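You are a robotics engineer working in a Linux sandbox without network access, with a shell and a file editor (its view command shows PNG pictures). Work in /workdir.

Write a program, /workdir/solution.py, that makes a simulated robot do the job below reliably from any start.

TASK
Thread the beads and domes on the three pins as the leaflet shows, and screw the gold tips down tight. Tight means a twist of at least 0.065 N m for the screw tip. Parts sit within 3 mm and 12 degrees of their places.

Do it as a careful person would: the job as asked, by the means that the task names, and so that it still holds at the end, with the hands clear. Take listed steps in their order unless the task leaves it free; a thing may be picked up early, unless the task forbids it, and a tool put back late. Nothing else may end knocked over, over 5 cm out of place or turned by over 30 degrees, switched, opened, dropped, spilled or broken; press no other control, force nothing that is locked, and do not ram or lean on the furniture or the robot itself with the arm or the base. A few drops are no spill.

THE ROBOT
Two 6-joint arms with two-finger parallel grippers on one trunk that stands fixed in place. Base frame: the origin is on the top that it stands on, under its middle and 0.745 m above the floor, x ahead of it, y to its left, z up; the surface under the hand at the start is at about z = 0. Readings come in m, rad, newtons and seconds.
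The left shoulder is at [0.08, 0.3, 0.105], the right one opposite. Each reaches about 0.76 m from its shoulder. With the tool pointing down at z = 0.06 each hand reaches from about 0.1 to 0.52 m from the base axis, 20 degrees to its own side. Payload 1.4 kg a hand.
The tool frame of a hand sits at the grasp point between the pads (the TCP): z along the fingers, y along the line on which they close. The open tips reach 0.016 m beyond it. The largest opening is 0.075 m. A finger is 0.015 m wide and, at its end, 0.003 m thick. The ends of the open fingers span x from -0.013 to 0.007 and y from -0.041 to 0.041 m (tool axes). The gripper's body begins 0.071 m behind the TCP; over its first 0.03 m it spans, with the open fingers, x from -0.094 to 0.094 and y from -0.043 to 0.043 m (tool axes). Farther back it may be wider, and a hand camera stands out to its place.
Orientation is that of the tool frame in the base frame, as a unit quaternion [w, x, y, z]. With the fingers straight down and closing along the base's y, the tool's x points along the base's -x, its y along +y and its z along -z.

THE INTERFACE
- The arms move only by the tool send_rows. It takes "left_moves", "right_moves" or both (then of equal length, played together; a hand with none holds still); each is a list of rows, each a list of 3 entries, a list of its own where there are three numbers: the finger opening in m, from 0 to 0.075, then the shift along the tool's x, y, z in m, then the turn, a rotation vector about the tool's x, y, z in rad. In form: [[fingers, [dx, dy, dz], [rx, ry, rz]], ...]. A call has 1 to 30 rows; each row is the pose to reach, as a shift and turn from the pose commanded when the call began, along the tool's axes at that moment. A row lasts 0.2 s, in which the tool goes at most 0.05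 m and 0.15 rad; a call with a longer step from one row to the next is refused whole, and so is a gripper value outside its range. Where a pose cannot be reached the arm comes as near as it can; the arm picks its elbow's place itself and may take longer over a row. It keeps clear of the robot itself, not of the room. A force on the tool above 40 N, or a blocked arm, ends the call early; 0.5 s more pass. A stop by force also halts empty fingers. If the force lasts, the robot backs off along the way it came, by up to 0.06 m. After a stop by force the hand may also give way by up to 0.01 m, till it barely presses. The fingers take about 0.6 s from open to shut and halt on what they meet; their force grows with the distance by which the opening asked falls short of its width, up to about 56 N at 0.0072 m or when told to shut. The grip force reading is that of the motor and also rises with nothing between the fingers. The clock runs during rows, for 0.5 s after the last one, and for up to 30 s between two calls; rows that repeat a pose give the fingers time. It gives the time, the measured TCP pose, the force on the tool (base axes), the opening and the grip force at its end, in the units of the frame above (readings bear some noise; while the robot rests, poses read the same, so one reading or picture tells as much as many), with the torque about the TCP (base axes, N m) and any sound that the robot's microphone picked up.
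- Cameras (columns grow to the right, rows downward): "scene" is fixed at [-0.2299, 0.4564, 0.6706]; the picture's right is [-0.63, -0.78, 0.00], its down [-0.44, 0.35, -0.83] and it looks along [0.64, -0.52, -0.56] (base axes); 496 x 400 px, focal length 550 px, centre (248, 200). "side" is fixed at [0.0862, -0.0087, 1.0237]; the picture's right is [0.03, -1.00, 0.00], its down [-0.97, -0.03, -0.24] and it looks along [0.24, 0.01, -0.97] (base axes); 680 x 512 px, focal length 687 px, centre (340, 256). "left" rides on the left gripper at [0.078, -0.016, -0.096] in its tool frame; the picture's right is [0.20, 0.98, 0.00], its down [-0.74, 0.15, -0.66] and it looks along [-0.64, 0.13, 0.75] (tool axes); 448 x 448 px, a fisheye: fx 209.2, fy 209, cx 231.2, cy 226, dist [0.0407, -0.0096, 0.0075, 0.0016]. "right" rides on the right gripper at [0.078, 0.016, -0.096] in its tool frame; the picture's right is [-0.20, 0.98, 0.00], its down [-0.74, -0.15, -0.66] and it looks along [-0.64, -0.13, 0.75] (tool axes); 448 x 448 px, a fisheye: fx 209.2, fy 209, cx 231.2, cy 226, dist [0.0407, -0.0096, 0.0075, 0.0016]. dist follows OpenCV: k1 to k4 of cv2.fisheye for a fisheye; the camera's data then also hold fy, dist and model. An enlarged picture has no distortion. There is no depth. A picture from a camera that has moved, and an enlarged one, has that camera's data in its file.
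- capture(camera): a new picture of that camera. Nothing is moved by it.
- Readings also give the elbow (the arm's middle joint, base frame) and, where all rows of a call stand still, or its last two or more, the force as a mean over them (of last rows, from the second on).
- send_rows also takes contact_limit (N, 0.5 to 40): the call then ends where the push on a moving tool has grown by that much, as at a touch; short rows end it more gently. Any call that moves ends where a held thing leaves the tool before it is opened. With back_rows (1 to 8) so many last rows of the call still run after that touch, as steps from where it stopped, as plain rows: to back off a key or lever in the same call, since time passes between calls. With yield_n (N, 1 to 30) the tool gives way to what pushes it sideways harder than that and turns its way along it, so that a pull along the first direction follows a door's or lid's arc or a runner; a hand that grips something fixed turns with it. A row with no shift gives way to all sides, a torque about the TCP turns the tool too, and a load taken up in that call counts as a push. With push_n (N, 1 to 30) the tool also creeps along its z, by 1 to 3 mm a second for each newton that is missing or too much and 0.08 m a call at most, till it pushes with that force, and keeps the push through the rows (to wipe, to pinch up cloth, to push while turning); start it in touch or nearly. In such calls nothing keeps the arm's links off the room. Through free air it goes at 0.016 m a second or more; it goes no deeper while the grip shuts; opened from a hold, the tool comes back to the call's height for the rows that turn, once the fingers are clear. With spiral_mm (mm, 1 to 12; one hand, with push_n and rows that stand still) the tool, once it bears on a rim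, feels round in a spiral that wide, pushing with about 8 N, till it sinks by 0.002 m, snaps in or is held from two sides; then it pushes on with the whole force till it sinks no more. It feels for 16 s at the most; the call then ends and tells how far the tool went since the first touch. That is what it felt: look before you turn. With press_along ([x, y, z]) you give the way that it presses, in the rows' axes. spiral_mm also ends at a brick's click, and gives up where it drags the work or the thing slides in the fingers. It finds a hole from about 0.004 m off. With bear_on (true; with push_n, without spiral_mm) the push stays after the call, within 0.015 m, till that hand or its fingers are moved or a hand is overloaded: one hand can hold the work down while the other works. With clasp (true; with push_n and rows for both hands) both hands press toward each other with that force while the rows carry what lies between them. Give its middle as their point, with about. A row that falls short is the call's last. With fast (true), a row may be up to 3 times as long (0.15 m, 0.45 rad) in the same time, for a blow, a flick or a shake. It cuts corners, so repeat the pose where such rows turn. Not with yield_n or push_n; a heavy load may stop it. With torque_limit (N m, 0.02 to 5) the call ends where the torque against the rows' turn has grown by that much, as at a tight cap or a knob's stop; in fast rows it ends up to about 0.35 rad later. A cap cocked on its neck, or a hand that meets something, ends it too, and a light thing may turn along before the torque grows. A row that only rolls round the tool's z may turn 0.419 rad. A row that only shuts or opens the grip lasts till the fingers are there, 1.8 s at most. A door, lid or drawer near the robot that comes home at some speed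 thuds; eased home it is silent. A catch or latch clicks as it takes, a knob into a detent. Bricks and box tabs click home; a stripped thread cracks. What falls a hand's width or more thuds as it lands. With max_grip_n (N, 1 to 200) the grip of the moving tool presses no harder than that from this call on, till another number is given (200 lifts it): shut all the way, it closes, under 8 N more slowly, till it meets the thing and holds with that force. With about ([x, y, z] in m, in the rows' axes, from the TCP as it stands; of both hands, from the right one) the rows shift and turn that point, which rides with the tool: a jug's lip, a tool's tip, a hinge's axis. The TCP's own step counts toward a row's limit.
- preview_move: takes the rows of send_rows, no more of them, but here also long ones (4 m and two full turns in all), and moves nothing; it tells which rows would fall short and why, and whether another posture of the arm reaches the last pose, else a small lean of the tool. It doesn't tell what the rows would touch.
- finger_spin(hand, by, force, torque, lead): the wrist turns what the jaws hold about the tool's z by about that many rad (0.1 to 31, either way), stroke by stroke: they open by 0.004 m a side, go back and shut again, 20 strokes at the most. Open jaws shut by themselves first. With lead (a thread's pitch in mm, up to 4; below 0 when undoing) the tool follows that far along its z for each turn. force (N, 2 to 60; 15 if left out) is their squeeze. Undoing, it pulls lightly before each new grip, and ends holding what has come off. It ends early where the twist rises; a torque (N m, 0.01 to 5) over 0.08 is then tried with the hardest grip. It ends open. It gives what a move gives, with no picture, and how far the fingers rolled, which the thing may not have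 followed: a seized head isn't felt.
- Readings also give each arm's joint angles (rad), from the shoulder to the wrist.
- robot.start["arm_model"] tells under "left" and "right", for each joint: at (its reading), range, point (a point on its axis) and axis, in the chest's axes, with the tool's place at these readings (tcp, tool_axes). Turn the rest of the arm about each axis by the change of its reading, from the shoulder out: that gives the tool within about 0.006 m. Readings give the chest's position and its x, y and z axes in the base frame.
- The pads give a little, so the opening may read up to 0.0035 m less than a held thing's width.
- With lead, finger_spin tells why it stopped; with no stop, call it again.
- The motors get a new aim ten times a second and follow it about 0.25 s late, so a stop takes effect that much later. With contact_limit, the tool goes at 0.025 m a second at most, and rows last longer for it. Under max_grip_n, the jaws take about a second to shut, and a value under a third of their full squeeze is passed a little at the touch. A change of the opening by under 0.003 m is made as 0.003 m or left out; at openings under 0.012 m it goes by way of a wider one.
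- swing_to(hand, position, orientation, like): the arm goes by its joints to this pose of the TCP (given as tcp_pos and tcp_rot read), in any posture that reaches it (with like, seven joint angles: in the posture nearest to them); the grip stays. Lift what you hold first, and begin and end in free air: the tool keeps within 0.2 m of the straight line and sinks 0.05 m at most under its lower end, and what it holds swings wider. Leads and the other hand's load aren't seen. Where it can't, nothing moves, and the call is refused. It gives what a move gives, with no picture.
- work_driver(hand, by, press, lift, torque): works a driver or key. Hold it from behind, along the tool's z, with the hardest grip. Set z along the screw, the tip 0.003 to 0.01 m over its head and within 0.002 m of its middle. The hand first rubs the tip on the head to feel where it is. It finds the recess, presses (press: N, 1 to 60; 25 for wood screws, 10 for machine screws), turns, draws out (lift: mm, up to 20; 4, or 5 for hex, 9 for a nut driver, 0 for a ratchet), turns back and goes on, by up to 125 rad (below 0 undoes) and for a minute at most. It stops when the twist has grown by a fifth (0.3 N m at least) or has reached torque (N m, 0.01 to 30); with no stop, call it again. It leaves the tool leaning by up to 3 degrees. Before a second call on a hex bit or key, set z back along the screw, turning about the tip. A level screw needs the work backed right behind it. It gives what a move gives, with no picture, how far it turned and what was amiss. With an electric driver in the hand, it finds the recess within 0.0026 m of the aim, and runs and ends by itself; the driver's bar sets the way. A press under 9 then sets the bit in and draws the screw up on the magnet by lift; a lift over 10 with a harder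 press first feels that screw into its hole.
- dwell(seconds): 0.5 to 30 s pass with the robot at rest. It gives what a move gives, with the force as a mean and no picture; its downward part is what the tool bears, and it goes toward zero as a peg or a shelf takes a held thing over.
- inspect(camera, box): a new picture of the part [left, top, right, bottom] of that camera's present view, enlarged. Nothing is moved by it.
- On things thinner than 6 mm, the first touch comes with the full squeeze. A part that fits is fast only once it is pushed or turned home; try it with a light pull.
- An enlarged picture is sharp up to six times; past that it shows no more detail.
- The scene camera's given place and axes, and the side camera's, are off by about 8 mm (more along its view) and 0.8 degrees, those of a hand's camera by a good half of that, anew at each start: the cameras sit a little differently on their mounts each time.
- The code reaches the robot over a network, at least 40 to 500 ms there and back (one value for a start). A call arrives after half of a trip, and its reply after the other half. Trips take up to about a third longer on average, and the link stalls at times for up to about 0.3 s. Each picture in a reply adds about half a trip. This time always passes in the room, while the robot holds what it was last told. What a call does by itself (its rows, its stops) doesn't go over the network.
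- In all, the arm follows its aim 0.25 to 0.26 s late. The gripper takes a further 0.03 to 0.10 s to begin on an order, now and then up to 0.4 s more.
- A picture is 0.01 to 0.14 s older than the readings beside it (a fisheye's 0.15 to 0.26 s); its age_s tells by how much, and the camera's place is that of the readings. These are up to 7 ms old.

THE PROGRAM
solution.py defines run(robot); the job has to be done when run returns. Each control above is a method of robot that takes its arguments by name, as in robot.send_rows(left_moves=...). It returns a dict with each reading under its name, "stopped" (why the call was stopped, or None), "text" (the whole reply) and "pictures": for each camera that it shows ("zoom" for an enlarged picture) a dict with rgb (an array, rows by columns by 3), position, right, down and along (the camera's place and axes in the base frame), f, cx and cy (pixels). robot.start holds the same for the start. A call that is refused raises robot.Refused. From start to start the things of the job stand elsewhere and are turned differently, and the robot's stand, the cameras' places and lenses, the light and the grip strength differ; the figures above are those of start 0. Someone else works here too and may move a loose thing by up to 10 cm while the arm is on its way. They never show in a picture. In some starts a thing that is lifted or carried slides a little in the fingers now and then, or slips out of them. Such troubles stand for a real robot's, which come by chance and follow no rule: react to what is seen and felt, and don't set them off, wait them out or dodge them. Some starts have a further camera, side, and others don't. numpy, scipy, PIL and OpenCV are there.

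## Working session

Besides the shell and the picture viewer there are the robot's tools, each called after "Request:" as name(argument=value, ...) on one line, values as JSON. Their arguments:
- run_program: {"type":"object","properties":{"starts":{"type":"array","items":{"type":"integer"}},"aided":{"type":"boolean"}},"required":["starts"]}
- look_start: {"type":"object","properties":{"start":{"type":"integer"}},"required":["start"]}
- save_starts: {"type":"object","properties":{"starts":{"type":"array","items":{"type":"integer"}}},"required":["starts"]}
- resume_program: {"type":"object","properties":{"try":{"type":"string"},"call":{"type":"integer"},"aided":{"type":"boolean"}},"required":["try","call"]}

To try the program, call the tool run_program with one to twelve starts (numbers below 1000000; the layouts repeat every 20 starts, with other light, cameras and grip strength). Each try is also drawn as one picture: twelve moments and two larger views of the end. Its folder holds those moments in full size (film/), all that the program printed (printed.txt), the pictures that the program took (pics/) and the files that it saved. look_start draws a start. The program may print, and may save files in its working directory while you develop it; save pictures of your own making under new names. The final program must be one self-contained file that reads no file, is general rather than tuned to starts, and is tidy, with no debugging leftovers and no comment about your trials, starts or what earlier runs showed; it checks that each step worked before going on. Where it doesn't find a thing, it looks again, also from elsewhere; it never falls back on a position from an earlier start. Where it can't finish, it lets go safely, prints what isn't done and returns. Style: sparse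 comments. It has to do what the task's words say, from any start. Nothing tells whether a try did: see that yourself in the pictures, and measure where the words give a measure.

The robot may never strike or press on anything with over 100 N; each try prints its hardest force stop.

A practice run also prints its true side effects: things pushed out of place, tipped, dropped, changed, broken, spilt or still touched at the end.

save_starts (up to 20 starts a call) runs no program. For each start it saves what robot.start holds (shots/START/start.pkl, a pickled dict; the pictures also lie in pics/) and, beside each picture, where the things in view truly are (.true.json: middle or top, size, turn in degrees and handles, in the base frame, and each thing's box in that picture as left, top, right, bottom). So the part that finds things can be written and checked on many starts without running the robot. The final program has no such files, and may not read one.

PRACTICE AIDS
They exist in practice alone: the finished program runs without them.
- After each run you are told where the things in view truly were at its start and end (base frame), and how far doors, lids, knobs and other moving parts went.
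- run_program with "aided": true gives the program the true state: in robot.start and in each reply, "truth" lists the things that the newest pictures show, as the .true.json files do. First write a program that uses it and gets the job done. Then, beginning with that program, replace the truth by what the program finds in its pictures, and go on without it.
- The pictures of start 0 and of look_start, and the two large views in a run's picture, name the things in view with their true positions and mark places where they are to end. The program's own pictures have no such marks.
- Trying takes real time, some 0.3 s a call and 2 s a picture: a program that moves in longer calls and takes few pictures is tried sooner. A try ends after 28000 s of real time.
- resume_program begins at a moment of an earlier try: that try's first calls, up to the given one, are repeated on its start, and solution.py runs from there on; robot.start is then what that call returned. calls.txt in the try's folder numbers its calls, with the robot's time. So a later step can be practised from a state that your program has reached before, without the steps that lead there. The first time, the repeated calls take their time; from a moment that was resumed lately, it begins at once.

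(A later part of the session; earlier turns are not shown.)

```bash
cd /workdir; wc -l src/*.py dev/*.py | tail -60; cat src/f_job.py
```

```text
   137 src/c_find.py
    45 src/d_kin.py
   360 src/e_hand.py
   295 src/f_job.py
     1 dev/all.py
    13 dev/an1.py
    23 dev/base.py
     1 dev/beads.py
    63 dev/common.py
    24 dev/e1.py
    24 dev/e10.py
    25 dev/e2.py
    21 dev/e3.py
    27 dev/e4.py
    23 dev/e5.py
    23 dev/e6.py
    25 dev/e7.py
    53 dev/e8.py
    35 dev/e9.py
     1 dev/few.py
    39 dev/kin.py
    13 dev/lay.py
    31 dev/lib.py
    50 dev/log.py
    14 dev/mont.py
    11 dev/show.py
     6 dev/sub.py
    18 dev/t1.py
    10 dev/t10.py
    13 dev/t11.py
    84 dev/t12.py
    16 dev/t13.py
    15 dev/t14.py
    19 dev/t15.py
    15 dev/t16.py
    15 dev/t17.py
    25 dev/t18.py
     4 dev/t19.py
    47 dev/t2.py
    10 dev/t20.py
    16 dev/t21.py
    14 dev/t22.py
    16 dev/t23.py
    22 dev/t24.py
    18 dev/t25.py
    32 dev/t26.py
    11 dev/t27.py
     8 dev/t28.py
    13 dev/t29.py
    19 dev/t3.py
    18 dev/t30.py
    51 dev/t4.py
    11 dev/t5.py
    14 dev/t6.py
    17 dev/t7.py
    23 dev/t8.py
     8 dev/t9.py
     8 dev/tile.py
    22 dev/tri.py
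  2378 total


# ---------------------------------------------------------------- the job
LEAFLET = [('spacer', 'left'), ('spacer', 'right'), ('red', 'right'), ('red', 'left'), ('green', 'left'),
           ('green', 'right'), ('tip', 'right'), ('tip', 'left'), ('spacer', 'middle'), ('yellow', 'middle'),
           ('pearl', 'middle'), ('red', 'middle'), ('spacer', 'middle'), ('pink', 'middle'), ('tip', 'middle')]
GRIP_AT = {k: v * MM for k, v in dict(spacer=4.5, red=8.7, yellow=8.7, pearl=6.7, green=12.5, pink=15.5, tip=9).items()}
TURN_AT, LOOSE, THREAD = 11.5 * MM, 22 * MM, 6 * 2 * np.pi
HOLD, SQUEEZE, TWIST = 20, 40, 0.11
LOOKOUTS = [(0.25, 0.2, -0.5, 0.3), (0.3, 0.15, -0.7, 0.4), (0.24, 0.27, -0.2, 0.3)]
PROBES = np.array([(0, 0, 0), (0.8, 0, 0), (-0.8, 0, 0), (1.7, 0, 0), (0, 0.9, 0), (0, -0.9, 0), (-1.7, 0, 0)]) * MM


class Plan:
    """How one hand can bring a part to a pin: the tool's tilt, its headings, and for a tip the stroke."""

    def __init__(self, hand, part, pin):
        self.hand, self.part, self.pin, self.cost, self.turned = hand, part, pin, np.inf, 0.0
        kind, foot = part
        top, up = hand.kit.top(pin), UP * GRIP_AT[kind]
        for self.tilt in np.arange(0.3 if kind == 'tip' else 0.4, 0.75, 0.075):
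            self.take = self.heading(foot + up, 40 * MM, 2 * RADIUS[kind] + 20 * MM)
            self.put = self.take is not None and self.heading(top + up - UP * 8 * MM, 28 * MM, 2 * RADIUS[kind] + 10 * MM)
            if self.take is None or self.put is None:
                continue
            if kind == 'tip':
                self.first, self.last = self.stroke(1), self.stroke(-1)
                if self.first - self.last < 1.15 or self.put - self.last < 0.55:
                    continue
            self.cost = self.tilt + sum(np.linalg.norm(d) for d in (top - foot, hand.outward(top), 0.6 * hand.outward(foot)))
            self.cost += 0.1 * abs(self.take - hand.bearing(foot)) + 0.3 * (foot[1] * PINS[pin][1] < 0)
            self.cost += 0.4 / (self.first - self.last) if kind == 'tip' else 0
            return

    def free(self, point, heading, opening, margin=0.12):
        T = tool_pose(point, heading, self.tilt)
        return self.hand.kit.clearance(apply(T, hand_cloud(opening)), point) > 5 * MM and self.hand.reaches(T, margin)

    def heading(self, point, above, opening):
        for turn in sorted(np.arange(-6, 7) * 0.25, key=lambda a: abs(a - 0.1 * self.hand.sign)):
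            heading = self.hand.bearing(point) + turn
            if self.free(point + UP * above, heading, opening) and self.free(point, heading, opening):
                return heading
        return None

    def stroke(self, way):
        point, heading = self.hand.kit.seat(self.pin) + UP * TURN_AT, self.put
        while abs(heading - self.put) < 1.35 and self.free(point, heading + 0.1 * way, LOOSE, 0.07):
            heading += 0.1 * way
        return heading


class Job:
    """Each stage of a step checks its own work and gives the stage that comes next."""

    def __init__(self, robot):
        self.robot, self.kit, self.plan = robot, Kit(), None
        self.hands = [Hand(robot, side, self.kit) for side in ('left', 'right')]

    def begin(self):
        for camera in ('scene', 'side'):
            if self.kit.yaw is None and camera in self.robot.start['pictures']:
                view = View(self.robot.start['pictures'][camera])
                fit = find_kit(view, lambda T: kit_edges(view, T, self.kit), median_grey(view), self.kit.parts())
                self.kit.yaw = yaw_of(view.read @ fit.T) if fit else None
        for hand in self.hands:
            hand.swing(tool_pose(np.array([0.30, 0.3 * hand.sign, 0.22]), -0.2 * hand.sign, 0.35))
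            hand.opening = 0.035
            self.search(hand)

    def search(self, hand):
        for x, y, heading, tilt in LOOKOUTS:
            lookout = tool_pose(np.array([x, y * hand.sign, 0.22]), heading * hand.sign, tilt)
            hand.follow([hand.chain.inverse(lookout)], 0.035)
            if hand.calibrate() and hand.survey():
                return self.park(hand)
        raise Trouble(f'the {hand.side} hand does not find the kit')

    def park(self, hand):
        point = apply(inv(self.kit.T), self.kit.beside(hand.sign))
        hand.travel(tool_pose(point, hand.bearing(point), 0.3))
        if not hand.in_step:
            hand.swing(hand.aim)

    def back_off(self, hand):
        if not hand.carries():
            hand.held = None
            hand.grip(hand.opening or hand.width + 10 * MM)
        hand.rise(min(hand.pinch()[2] + 35 * MM, 0.19), pace=0.005)
        self.park(hand)

    def choose(self, kind, pin):
        plans = [Plan(hand, part, pin) for part in self.kit.waiting if part[0] == kind for hand in self.hands]
        plan = min(plans, key=lambda p: p.cost, default=None)
        if plan is None or plan.cost == np.inf:
            raise Trouble(f'no {NAMES[kind]} is within reach')
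        if self.plan and self.plan.hand is not plan.hand:
            self.park(self.plan.hand)
            # A stop of one arm also resets the pose commanded to the other.
            plan.hand.swing(plan.hand.aim)
        return plan

    def finds(self, hand, kind, foot):
        """Whether the part shows at this place, from here or else from either side."""
        here = hand.tool()
        hand.look()
        if hand.sees(kind, foot):
            return True
        for turn in (0.6, -0.6):
            hand.go(*hand.route(hand.tool(), tool_pose(apply(here, PINCH) + UP * 10 * MM, hand.bearing(foot) + turn, 0.4))[:2])
            hand.look()
            if hand.sees(kind, foot):
                hand.travel(here)
                hand.look()
                return True
        return False

    def centre(self, hand, point, heading, tolerance):
        """Bring the pinch to a point; tolerance is along the pads, across them and in height. Gives the first miss."""
        misses = []
        while len(misses) < 6:
            hand.look(doubt=0.06)
            misses.append(hand.pinch() - point)
            if np.all(np.abs(rot(-UP * heading) @ misses[-1]) < np.array(tolerance) * MM):
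                return misses[0]
            if np.linalg.norm(misses[-1]) > (12 if len(misses) == 1 else 6) * MM:
                break
            hand.shift(-misses[-1], 0.7 * MM)
        raise Trouble(f'the {hand.side} hand does not settle on its aim')

    def pick(self, plan):
        hand, (kind, foot) = plan.hand, plan.part
        point = foot + UP * GRIP_AT[kind]
        hand.opening = 2 * RADIUS[kind] + 20 * MM
        hand.travel(tool_pose(point + UP * 40 * MM, plan.take, plan.tilt))
        if not self.finds(hand, kind, foot):
            raise Trouble(f'the {NAMES[kind]} is not on its post')
        hand.go(tool_pose(point + UP * MM, plan.take, plan.tilt), pace=0.01)
        self.centre(hand, point, plan.take, (1.5, 1.2, 2))
        hand.grip(0, HOLD)
        if abs(hand.width - 2 * RADIUS[kind] + MM) > 2.5 * MM:
            raise Trouble(f'the fingers did not close on the {NAMES[kind]}')
        hand.look(doubt=0.03)
        self.kit.remove(plan.part)
        hand.held = kind, inv(hand.tool()) @ pose(rot(UP * plan.take), foot)
        return self.thread

    def gap(self, hand, pin):
        """The held part's foot from the pin's end, both seen in one close view."""
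        view = hand.look(np.r_[apply(hand.part(), CLOUDS[hand.held[0]]), [self.kit.top(pin) * [1, 1, 0] + UP * 0.02]], 0.03)
        hand.check_held(view)
        return hand.part()[:3, 3] - self.kit.top(pin)

    def align(self, hand, pin, heading, bias):
        """Bring the held part to where it will sink onto the pin. Gives its height over the pin's end."""
        near, fall = False, hand.fall_line(self.kit.top(pin))
        for _ in range(10):
            if not near:
                hand.go(hand.holding(self.kit.top(pin) + bias + UP * 6 * MM, heading), pace=0.005)
            gap = self.gap(hand, pin) - bias
            near = np.hypot(*hand.part()[:2, 2]) < 0.07 and np.hypot(*gap[:2]) < 8 * MM
            if near and np.linalg.norm(gap + gap[2] * fall) < 0.7 * MM and gap[2] < 8 * MM:
                return gap[2]
            if near:
                hand.shift(-gap - np.clip(gap[2], 3 * MM, 6 * MM) * fall, 0.35 * MM)
        raise Trouble(f'the {hand.side} hand does not settle over the {pin} pin')

    def thread(self, plan):
        hand, pin, (kind, foot), sign = plan.hand, plan.pin, plan.part, 0
        hand.rise(foot[2] + GRIP_AT[kind] + 30 * MM, pace=0.005)
        hand.check_held()
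        hand.travel(hand.holding(self.kit.top(pin) + UP * 20 * MM, plan.put))
        for aside in PROBES:
            hand.look()
            hand.sink(self.align(hand, pin, plan.put, sign * rot(UP * plan.put) @ aside) + 9 * MM)
            gap = self.gap(hand, pin)
            if gap[2] > -(3.5 if kind == 'tip' else 5) * MM:
                hand.sink(8 * MM)
                gap = self.gap(hand, pin)
            if gap[2] < -2.9 * MM and np.hypot(*gap[:2]) < 2.5 * MM:
                return self.screw if kind == 'tip' else self.leave
            # The foot rests on the pin's end: if it seems high there, it truly is farther out than it seems.
            sign = sign or (-1 if gap[2] > -0.9 * MM else 1)
            hand.rise(hand.pinch()[2] - gap[2] + 18 * MM, pace=0.005)
        raise Trouble(f'the {NAMES[kind]} does not go on the {pin} pin')

    def twist(self, plan, goal):
        """One stroke on the tip. True if the twist stopped it."""
        hand, roll, stopped = plan.hand, plan.hand.q[5], False
        hand.held = None
        try:
            hand.go(goal, torque_limit=TWIST)
        except Stopped as stop:
            if 'torque' not in str(stop):
                raise
            stopped = True
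        plan.turned += hand.q[5] - roll
        hand.grip(LOOSE)
        return stopped

    def screw(self, plan):
        hand, pin, lead, stops = plan.hand, plan.pin, np.zeros(3), 0
        if hand.held:
            self.twist(plan, hand.holding(np.r_[self.kit.top(pin)[:2], hand.part()[2, 3] - 2 * MM], plan.last))
        else:
            hand.opening = LOOSE
            hand.travel(tool_pose(self.kit.seat(pin) + UP * 45 * MM, plan.first, plan.tilt))
        hand.look()
        most = plan.turned + 1.6 * THREAD
        while plan.turned < most:
            point = self.kit.seat(pin) + UP * TURN_AT
            hand.go(tool_pose(point + lead, plan.first, plan.tilt))
            lead -= 0.4 * self.centre(hand, point, plan.first, (2.5, 2.2, 2.5))
            hand.grip(0, SQUEEZE if plan.turned < 1.2 * THREAD else 1.5 * SQUEEZE)
            if hand.width < 10 * MM:
                raise Trouble(f'the fingers did not close on the tip on the {pin} pin')
            aside = rot(UP * (plan.last - plan.first)) @ (hand.pinch() - point)
            stops = stops + 1 if self.twist(plan, tool_pose(point + aside - UP * MM, plan.last, plan.tilt)) else 0
            if stops >= (2 if plan.turned > 0.8 * THREAD else 4):
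                return self.leave
        raise Trouble(f'the tip on the {pin} pin does not get tight')

    def leave(self, plan):
        hand, pin, kind = plan.hand, plan.pin, plan.part[0]
        hand.grip(2 * RADIUS[kind] + 12 * MM)
        hand.held, seat = None, self.kit.seat(pin)
        hand.rise(max(self.kit.top(pin)[2], seat[2] + HEIGHT[kind]) + 25 * MM)
        if not self.finds(hand, kind, seat):
            raise Trouble(f'the {NAMES[kind]} does not sit in its place on the {pin} pin')
        return None

    def trace(self, plan):
        """Look for a part that has left the fingers, on its pin and on its post."""
        hand, pin, (kind, foot) = plan.hand, plan.pin, plan.part
        hand.opening = 2 * RADIUS[kind] + 20 * MM
        hand.travel(hand.over(tool_pose(self.kit.top(pin), plan.put, plan.tilt), PINS[pin][2] + 40 * MM))
        if any(self.finds(hand, kind, self.kit.seat(pin) + UP * lift * MM) for lift in ((3, 0) if kind == 'tip' else (0,))):
            return self.screw if kind == 'tip' else None
        hand.travel(tool_pose(foot + UP * 50 * MM, plan.take, plan.tilt))
        if not self.finds(hand, kind, foot):
            raise Trouble(f'the {NAMES[kind]} is neither on its pin nor on its post')
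        self.kit.waiting.append(plan.part)
        return self.pick

    def step(self, kind, pin):
        plan = self.plan = self.choose(kind, pin)
        stage, retries = self.pick, 4
        while stage:
            try:
                stage = stage(plan)
            except Trouble:
                if not retries:
                    raise
                retries, plan.hand.in_step = retries - 1, False
                self.back_off(plan.hand)
                self.search(plan.hand)
                if stage in (self.thread, self.leave):
                    stage = self.thread if plan.hand.held else self.trace
        self.kit.stacks[pin].append(kind)
        if not plan.hand.in_step:
            self.park(plan.hand)

    def put_back(self, plan):
        hand, foot = plan.hand, plan.part[1]
        hand.travel(hand.holding(foot + UP * 30 * MM, plan.take))
        with suppress(Trouble):
            hand.look()
            above = hand.holding(foot + UP * 12 * MM, plan.take)
            hand.go(above, pace=0.005)
            self.centre(hand, apply(above, PINCH), plan.take, (1.2, 1.2, 3))
        with suppress(Stopped):
            hand.go(hand.holding(foot + UP * 2 * MM, plan.take), pace=0.004)
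        hand.held = None

    def finish(self):
        if self.plan:
            self.back_off(self.plan.hand)
            if self.plan.hand.held:
                self.put_back(self.plan)
                self.back_off(self.plan.hand)


def run(robot):
    job, todo = Job(robot), list(LEAFLET)
    try:
        job.begin()
        while todo:
            job.step(*todo[0])
            todo.pop(0)
    except (Trouble, robot.Refused) as trouble:
        print(f'Gave up: {trouble}. Not done:', ', '.join(f'{NAMES[kind]} on the {pin} pin' for kind, pin in todo))
    try:
        job.finish()
    except (Trouble, robot.Refused) as trouble:
        print(f'The hands are not clear: {trouble}')
```

```bash
cd /workdir; cat src/e_hand.py; cat src/d_kin.py
```

```text
class Trouble(Exception):
    """A step did not work."""


class Stopped(Trouble):
    """The robot ended a move early."""


# Per joint, in rad: friction while sliding, the jolt that frees it, sag under gravity, half the backlash.
DRAG = np.array([8, 18, 15, 13, 11, 9]) * 1e-3
JOLT = np.array([14, 31, 29, 23, 17, 15]) * 1e-3
SAG = np.array([0, -3, -4, 0, 0, 0]) * 1e-3
PLAY = np.array([3.5, 0, 0, 0, 2, 1.2]) * 1e-3
PINCH = np.array([-1, 0, 10.5]) * MM


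def tool_pose(point, heading, tilt):
    """The tool with its pinch at point, leaning towards heading."""
    R = rot(UP * heading) @ rot([0, np.pi - tilt, 0])
    return pose(R, point - R @ PINCH)


def between(A, B, pace):
    w, a, b = rotvec(A[:3, :3].T @ B[:3, :3]), apply(A, PINCH), apply(B, PINCH)
    n = int(np.ceil(max(np.linalg.norm(b - a) / pace, np.linalg.norm(w) / 0.125, 1)))
    return [pose(A[:3, :3] @ rot(w * s), a + s * (b - a)) @ pose(t=-PINCH) for s in np.arange(1, n + 1) / n]


class Arm:
    """One soft arm, led past its friction and backlash."""

    def __init__(self, robot, side):
        self.robot, self.side, self.chain = robot, side, Chain(robot.start, side)
        self.q = self.link = self.chain.at
        self.drag, self.sag, self.jolt = DRAG.copy(), SAG.copy(), np.array([JOLT, JOLT])
        self.note(robot.start)
        self.aim, self.opening, self.in_step = self.read, min(self.width, 0.075), False

    def note(self, reply):
        w, x, y, z = reply[f'{self.side}_tcp_rot']
        self.read = pose(Rot.from_quat([x, y, z, w]).as_matrix(), reply[f'{self.side}_tcp_pos'])
        self.angles = list(reply[f'{self.side}_joint angles'])
        self.q = self.chain.inverse(self.read, np.array(self.angles)[TURNING])
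        self.link = np.clip(self.link, self.q - PLAY, self.q + PLAY)
        self.width = reply[f'{self.side}_grip_width']
        return reply

    def swing(self, T):
        """An absolute move, after which the commanded pose is known exactly."""
        x, y, z, w = Rot.from_matrix(T[:3, :3]).as_quat().tolist()
        self.note(self.robot.swing_to(hand=self.side, position=T[:3, 3].tolist(), orientation=[w, x, y, z], like=self.angles))
        self.aim, self.in_step = T, True

    def send(self, poses, then_open=None, **options):
        rows = []
        for T in poses:
            last = rows[-1][1] if rows else self.aim
            D = inv(last) @ T
            fits = np.linalg.norm(D[:3, 3]) < 0.049 and np.linalg.norm(rotvec(D[:3, :3])) < 0.148
            rows += [(self.opening, row) for row in ([T] if fits else between(last, T, 0.04))]
        if then_open is not None:
            self.opening = then_open
            rows.append((then_open, poses[-1]))
        for i in range(0, len(rows), 30):
            steps = [(opening, inv(self.aim) @ T) for opening, T in rows[i:i + 30]]
            moves = [[float(opening), D[:3, 3].tolist(), rotvec(D[:3, :3]).tolist()] for opening, D in steps]
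            reply = self.note(self.robot.send_rows(**{f'{self.side}_moves': moves}, **options))
            self.aim = rows[i:i + 30][-1][1]
            self.in_step &= 'out of reach' not in reply['text']
            if reply['stopped']:
                self.aim, self.in_step = self.read, False
                raise Stopped(str(reply['stopped']))

    def drive(self, joints, **options):
        self.send([self.chain.forward(q)[0] for q in joints], **options)

    def follow(self, goals, pace, **options):
        """Straight lines through these joint angles. Plain moves also teach the friction."""
        rows, q, mark, turn, way = [], self.link, self.link, self.link, np.zeros(6)
        for goal in goals:
            for T in between(self.chain.forward(q)[0], self.chain.forward(goal)[0], pace):
                q = self.chain.inverse(T, q)
                moves = np.abs(q - mark) > 1.5e-3
                new = np.where(moves, np.sign(q - mark), way)
                turn, mark, way = np.where(new != way, mark, turn), np.where(moves, q, mark), new
                rows.append(np.where(way == 0, self.q, q + way * (PLAY + self.drag)) + self.sag)
        self.link = self.link - way
        self.drive(rows + rows[-1:] * 4, **options)
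        if not options:
            miss = np.clip(q + way * PLAY - self.q, -0.01, 0.01) * (np.abs(q - turn) > 0.03)
            self.sag = np.clip(self.sag + 0.15 * miss, SAG - 0.6 * DRAG, SAG + 0.6 * DRAG)
            self.drag = np.clip(self.drag + 0.2 * way * miss, 0.3 * DRAG, 2 * DRAG)

    def trim(self, shift, tolerance, tries=7):
        """Shift the pinch a little by jolting shoulder and wrist, while friction holds the other joints."""
        joints, J, start = [1, 3, 4], self.chain.forward(self.q)[1], apply(self.read, PINCH)
        J = (J[:3] + np.cross(J[3:].T, self.read[:3, :3] @ PINCH).T)[:, joints]
        spread, play = np.eye(6)[joints], PLAY[joints]
        motor, link = np.zeros(3), (self.link - self.q)[joints]
        goal = link + np.linalg.solve(J, shift)
        for _ in range(tries):
            way = np.sign(goal - link) * (np.abs(goal - link) * np.linalg.norm(J, axis=0) > [1.5 * MM, tolerance, tolerance])
            if not way.any():
                return
            need, side = np.abs(way) * (goal + way * play - motor), ((way > 0).astype(int), joints)
            rest = self.q + self.sag + need @ spread
            self.drive([rest + way * self.jolt[side] @ spread] + [rest + 0.4 * way * self.drag[joints] @ spread] * 2)
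            moved = np.linalg.solve(J, apply(self.read, PINCH) - start) - motor
            motor += moved
            link = np.clip(link, motor - play, motor + play)
            self.jolt[side] += np.clip(0.7 * way * (0.8 * need - moved), -3e-3, 2e-3)
            self.jolt = np.clip(self.jolt, 0.4 * JOLT, 2 * JOLT)

    def grip(self, opening, force=None):
        self.drive([self.q + self.sag], then_open=opening, **({'max_grip_n': force} if force else {}))


class Kit:
    """Where the kit stands, and what stands where in it."""

    def __init__(self):
        self.T, self.yaw, self.slid = None, None, np.zeros(3)
        self.waiting = list(POSTS)
        self.stacks = {pin: [] for pin in PINS}

    def put(self, in_base, in_kit):
        """Place the kit from a tool's pose in both frames. A fresh yaw from a fixed camera is truer than the tool's."""
        R = rot(UP * (yaw_of(in_base @ inv(in_kit)) if self.yaw is None else self.yaw))
        self.T, self.yaw = pose(R, (in_base[:3, 3] - R @ in_kit[:3, 3]) * [1, 1, 0]), None

    def top(self, pin):
        return PINS[pin] + self.slid

    def seat(self, pin, count=None):
        return np.r_[self.top(pin)[:2], BAR_TOP + sum(HEIGHT[kind] for kind in self.stacks[pin][:count])]

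    def parts(self):
        return self.waiting + [(kind, self.seat(pin, i)) for pin in PINS for i, kind in enumerate(self.stacks[pin])]

    def beside(self, sign):
        """Where a hand waits, in the base frame."""
        return np.array([0.28, sign * max(0.31, sign * self.T[1, 3] + 0.27), 0.2])

    def remove(self, part):
        self.waiting = [other for other in self.waiting if other is not part]

    def clearance(self, P, spare=None):
        """How far these points stay from everything but what stands on the axis through spare."""
        things = [(*foot[:2], RADIUS[kind], foot[2] + HEIGHT[kind]) for kind, foot in self.parts()]
        things = np.array(things + [(*self.top(pin)[:2], PIN_R, PINS[pin][2]) for pin in PINS])
        if spare is not None:
            things = things[np.linalg.norm(things[:, :2] - spare[:2], axis=1) > 5 * MM]
        things = np.r_[things, [(0, y * MM, 28 * MM, BAR_TOP) for y in range(-50, 51, 25)]]
        beside = np.linalg.norm(P[:, None, :2] - things[:, :2], axis=-1) - things[:, 2]
        return np.hypot(np.maximum(beside, 0), np.maximum(P[:, 2:] - things[:, 3], 0)).min()


BODY = np.array([(x, y, -61) for x in range(-98, 99, 7) for y in range(-49, 50, 7)]) * MM
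CAMERA = np.array([88, 0, -106]) * MM


def hand_cloud(opening):
    s = np.linspace(0, 1, 8)[:, None, None]
    return np.concatenate([BODY] + [(f[:8] + s * (f[4:] - f[:8])).reshape(-1, 3) for f in fingers(opening, FINGER)])


class Hand(Arm):
    """An arm that tells from its camera where it truly is. Poses are in the kit's frame."""

    def __init__(self, robot, side, kit):
        super().__init__(robot, side)
        self.kit, self.errors, self.held, self.sign = kit, [], None, 1 if side == 'left' else -1
        self.lens = View(robot.start['pictures'][side])
        self.grey = median_grey(self.lens)
        self.mount = self.drawn_mount = inv(self.lens.read) @ self.read

    def picture(self, points=None, margin=8):
        """With the arm at rest: the whole view, or that part enlarged which shows these points (camera frame)."""
        for _ in range(4):
            view = self.snap(points, margin)
            if np.linalg.norm((view.read @ self.drawn_mount - self.read)[:3, 3]) < 1.5 * MM:
                break
            self.note(self.robot.dwell(seconds=0.5))
        return view

    def snap(self, points, margin):
        if points is None:
            return View(self.robot.capture(camera=self.side)['pictures'][self.side])
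        uv = self.lens.project(points)
        half = np.clip(np.ptp(uv, axis=0).max() / 2 + margin, 36, 130)
        u, v = np.clip((uv.min(0) + uv.max(0)) / 2, half, self.lens.size - half)
        box = [int(u) - int(half), int(v) - int(half), int(u) + int(half), int(v) + int(half)]
        return View(self.robot.inspect(camera=self.side, box=box)['pictures']['zoom'])

    def calibrate(self):
        """See once where the fingers truly are in the camera."""
        if self.mount is self.drawn_mount:
            view = self.picture(apply(self.mount, np.concatenate(fingers(self.width))), 25)
            fit = find_fingers(view, self.mount, self.width)
            if fit.share > 0.6:
                self.mount = fit.T
        return self.mount is not self.drawn_mount

    def nearest(self, q):
        """How far off the nearest posture is that was seen, and there the true less the read joint angles."""
        seen = [(np.linalg.norm(q - at) + 0.01 * min(age, 10), error) for age, (at, error) in enumerate(self.errors)]
        return min(seen, key=lambda s: s[0], default=(np.inf, np.zeros(6)))

    def error(self, q):
        return self.nearest(q)[1]

    def tool(self):
        return inv(self.kit.T) @ self.chain.forward(self.link + self.error(self.link))[0]

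    def expected(self):
        return self.mount @ inv(self.tool())

    def pinch(self):
        return apply(self.tool(), PINCH)

    def part(self):
        return self.tool() @ self.held[1]

    def joints(self, T):
        q = self.chain.inverse(self.kit.T @ T)
        return q - self.error(q - self.error(q))

    def go(self, *goals, pace=0.035, **options):
        self.follow([self.joints(T) for T in goals], pace, **options)

    def shift(self, by, tolerance):
        self.trim(self.read[:3, :3] @ self.tool()[:3, :3].T @ by, tolerance)

    def sink(self, depth):
        """Go down from the shoulder alone: at the height of the pins that is all but a straight line."""
        turn = -depth / self.chain.forward(self.q)[1][2, 1]
        n = int(np.ceil(depth / (3 * MM)))
        self.drive([self.q + self.sag + np.eye(6)[1] * (self.drag[1] + turn * min(k / n, 1)) for k in range(1, n + 6)])

    def fall_line(self, point):
        """Where a point goes for each unit that it sinks."""
        arm = point - apply(inv(self.kit.T), np.r_[self.chain.points[0][:2], self.chain.points[1][2]])
        return np.r_[arm[:2] * arm[2] / (arm[:2] @ arm[:2]), -1]

    def outward(self, point):
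        return (point - apply(inv(self.kit.T), self.chain.points[0])) * [1, 1, 0]

    def bearing(self, point):
        return np.arctan2(*self.outward(point)[1::-1])

    def reaches(self, T, margin):
        camera = apply(self.kit.T @ T, CAMERA)[:2]
        clear = min(np.linalg.norm(camera), np.linalg.norm(camera - self.chain.points[0][:2])) > 0.11
        clear &= self.sign * ((self.kit.T @ T)[1, 3] - self.kit.beside(-self.sign)[1]) > 0.19
        return clear and self.chain.slack(self.kit.T @ T) > margin

    def over(self, T, height):
        """The pose moved to this height, and leaning outward if the wrist needs that."""
        point = np.r_[apply(T, PINCH)[:2], height]
        for lean in np.arange(0, 0.8, 0.05):
            raised = pose(rot(unit(np.cross(self.outward(point), UP)) * lean) @ T[:3, :3], point) @ pose(t=-PINCH)
            if self.chain.slack(self.kit.T @ raised) > 0.1:
                return raised
        raise Trouble(f'the {self.side} arm cannot reach that high')

    def route(self, start, goal):
        """Up, across and down, no higher than what stands in between demands."""
        cloud = hand_cloud(max(self.width, self.opening))
        if self.held:
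            cloud = np.r_[cloud, apply(self.held[1], CLOUDS[self.held[0]][::6])]
        lowest = max(apply(start, PINCH)[2], apply(goal, PINCH)[2])
        for height in np.arange(lowest, max(lowest, 0.19) + 0.01, 0.02):
            ends = [pose(t=UP * (height - apply(T, PINCH)[2])) @ T for T in (start, goal)]
            if min(self.kit.clearance(apply(T, cloud)) for T in between(*ends, 0.015)) > 11 * MM:
                break
        return [self.over(start, height), self.over(goal, height), goal]

    def travel(self, goal):
        self.go(*self.route(self.tool(), goal))

    def rise(self, height, pace=0.012):
        if self.pinch()[2] < height:
            self.go(self.over(self.tool(), height), pace=pace)

    def unscreened(self, view, T, edges):
        """Those edges that neither the fingers nor the held part cover."""
        P, n, names = edges
        screen = np.zeros(view.rgb.shape[:2], np.uint8)
        for cloud in fingers(self.width, FINGER) + ([apply(self.held[1], CLOUDS[self.held[0]])] if self.held else []):
            outline = np.clip(view.project(apply(self.mount, cloud)), -5000, 5000)
            cv2.fillConvexPoly(screen, cv2.convexHull(outline.astype(np.int32)), 1)
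        u, v = np.clip(np.rint(view.project(apply(T, P))), 0, view.size - 1).astype(int).T
        ok = cv2.dilate(screen, np.ones((7, 7)))[v, u] == 0
        return P[ok], n[ok], names[ok]

    def edges(self, view):
        return lambda T: self.unscreened(view, T, kit_edges(view, T, self.kit))

    def adopt(self, fit):
        tool = inv(fit.T) @ self.mount
        distance, error = self.nearest(self.link)
        if self.kit.T is None or np.linalg.norm((tool - self.tool())[:2, 3]) > (15 + 20 * distance) * MM:
            self.kit.put(self.chain.forward(self.link + error)[0], tool)
        self.errors.insert(0, (self.link, self.chain.inverse(self.kit.T @ tool, self.link) - self.link))
        self.kit.slid[1] += fit.slid

    def survey(self):
        view, guesses = self.picture(), []
        if self.kit.T is not None:
            guesses = [self.expected() @ pose(t=(x, y, 0)) for x in (-0.02, 0, 0.02) for y in (-0.02, 0, 0.02)]
        fit = find_kit(view, self.edges(view), self.grey, self.kit.parts(), guesses)
        if fit:
            self.adopt(fit)
        return fit is not None

    def look(self, points=None, doubt=0.12):
        """Take the hand's true pose from a picture of the kit, enlarged around these points."""
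        view = self.picture(None if points is None else apply(self.expected(), points))
        fit = fit_kit(view, self.expected(), self.edges(view), self.grey, doubt)
        if fit.share < 0.6 and self.survey():
            fit = max(fit, fit_kit(view, self.expected(), self.edges(view), self.grey, 0.015), key=lambda f: f.count)
        if fit.share < 0.45 or fit.count < 60:
            raise Trouble(f'the {self.side} hand has lost sight of the kit')
        self.adopt(fit)
        return view

    def sees(self, kind, foot):
        """Whether such a part stands upright at this place."""
        view = self.picture(apply(self.expected(), CLOUDS[kind] + foot), 50)

        def edges(T):
            e = Edges(view, T)
            e.hull(CLOUDS[kind] + foot, 2, kind, lambda P: P[:, 2] > foot[2] + 2 * MM)
            return self.unscreened(view, T, e.arrays())

        fit = Fit(view, self.expected(), edges, None, foot, [1e-5] * 3 + [0.5 * MM] * 3, (5, 2), score=any_change, floor=0.1)
        return fit.share > 0.48 and np.linalg.norm(offset(self.expected(), fit.T, foot)[3:]) < 2 * MM

    def carries(self):
        return self.held is not None and self.width > RADIUS[self.held[0]]

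    def check_held(self, view=None, reach=6 * MM):
        """See how the part lies between the fingers."""
        kind, held = self.held
        if not self.carries():
            raise Trouble(f'the {NAMES[kind]} has slipped out of the {self.side} hand')
        view = view or self.picture(apply(self.mount @ held, CLOUDS[kind]), 14)
        fit = find_held(view, self.mount, self.width, kind, held, reach)
        if fit.share < 0.45:
            raise Trouble(f'the {NAMES[kind]} is not seen in the {self.side} hand')
        self.held = kind, inv(self.mount) @ fit.T

    def holding(self, foot, heading):
        """The tool's pose that has the held part upright on foot."""
        axis = self.held[1][:3, 2]
        side = unit(np.cross(axis, [-1, 0, 0]))
        R = rot(UP * heading) @ np.array([np.cross(side, axis), side, axis])
        return pose(R, foot - R @ self.held[1][:3, 3])


# ---------------------------------------------------------------- the arms
TURNING = [0, 1, 3, 4, 5, 6]


class Chain:
    """An arm's kinematics from the robot's own arm model."""

    def __init__(self, start, hand):
        m = start['arm_model'][hand]
        chest = pose(np.array(start['chest axes']).T, start['chest position'])
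        self.at, self.range = np.array(m['at'])[TURNING], np.array(m['range'])[TURNING]
        self.points = apply(chest, np.array(m['point'])[TURNING])
        self.axes = unit(np.array(m['axis'])[TURNING] @ chest[:3, :3].T)
        self.tool = chest @ pose(Rot.from_matrix(np.array(m['tool_axes']).T).as_matrix(), m['tcp'])

    def forward(self, q):
        """The tool's pose and its Jacobian (shift of the TCP, turn)."""
        T, axes, points = np.eye(4), [], []
        for a, p, d in zip(self.axes, self.points, q - self.at):
            axes.append(T[:3, :3] @ a)
            points.append(apply(T, p))
            R = rot(a * d)
            T = T @ pose(R, p - R @ p)
        T = T @ self.tool
        return T, np.r_[np.cross(axes, T[:3, 3] - np.array(points)).T, np.array(axes).T]

    def inverse(self, T, q=None):
        q = np.array(self.at if q is None else q, float)
        for _ in range(60):
            now, J = self.forward(q)
            e = np.r_[T[:3, 3] - now[:3, 3], rotvec(T[:3, :3] @ now[:3, :3].T)]
            if np.abs(e).max() < 1e-7:
                break
            d = np.linalg.solve(J.T @ J + 1e-7 * np.eye(6), J.T @ e)
            q += d * min(1, 0.3 / np.abs(d).max())
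        return q

    def slack(self, T, q=None):
        """How far the joints stay from their ends at this pose; negative out of reach."""
        q = self.inverse(T, q)
        if np.linalg.norm(self.forward(q)[0] - T) > 1e-3:
            return -1.0
        return min((q - self.range[:, 0]).min(), (self.range[:, 1] - q).min())
```

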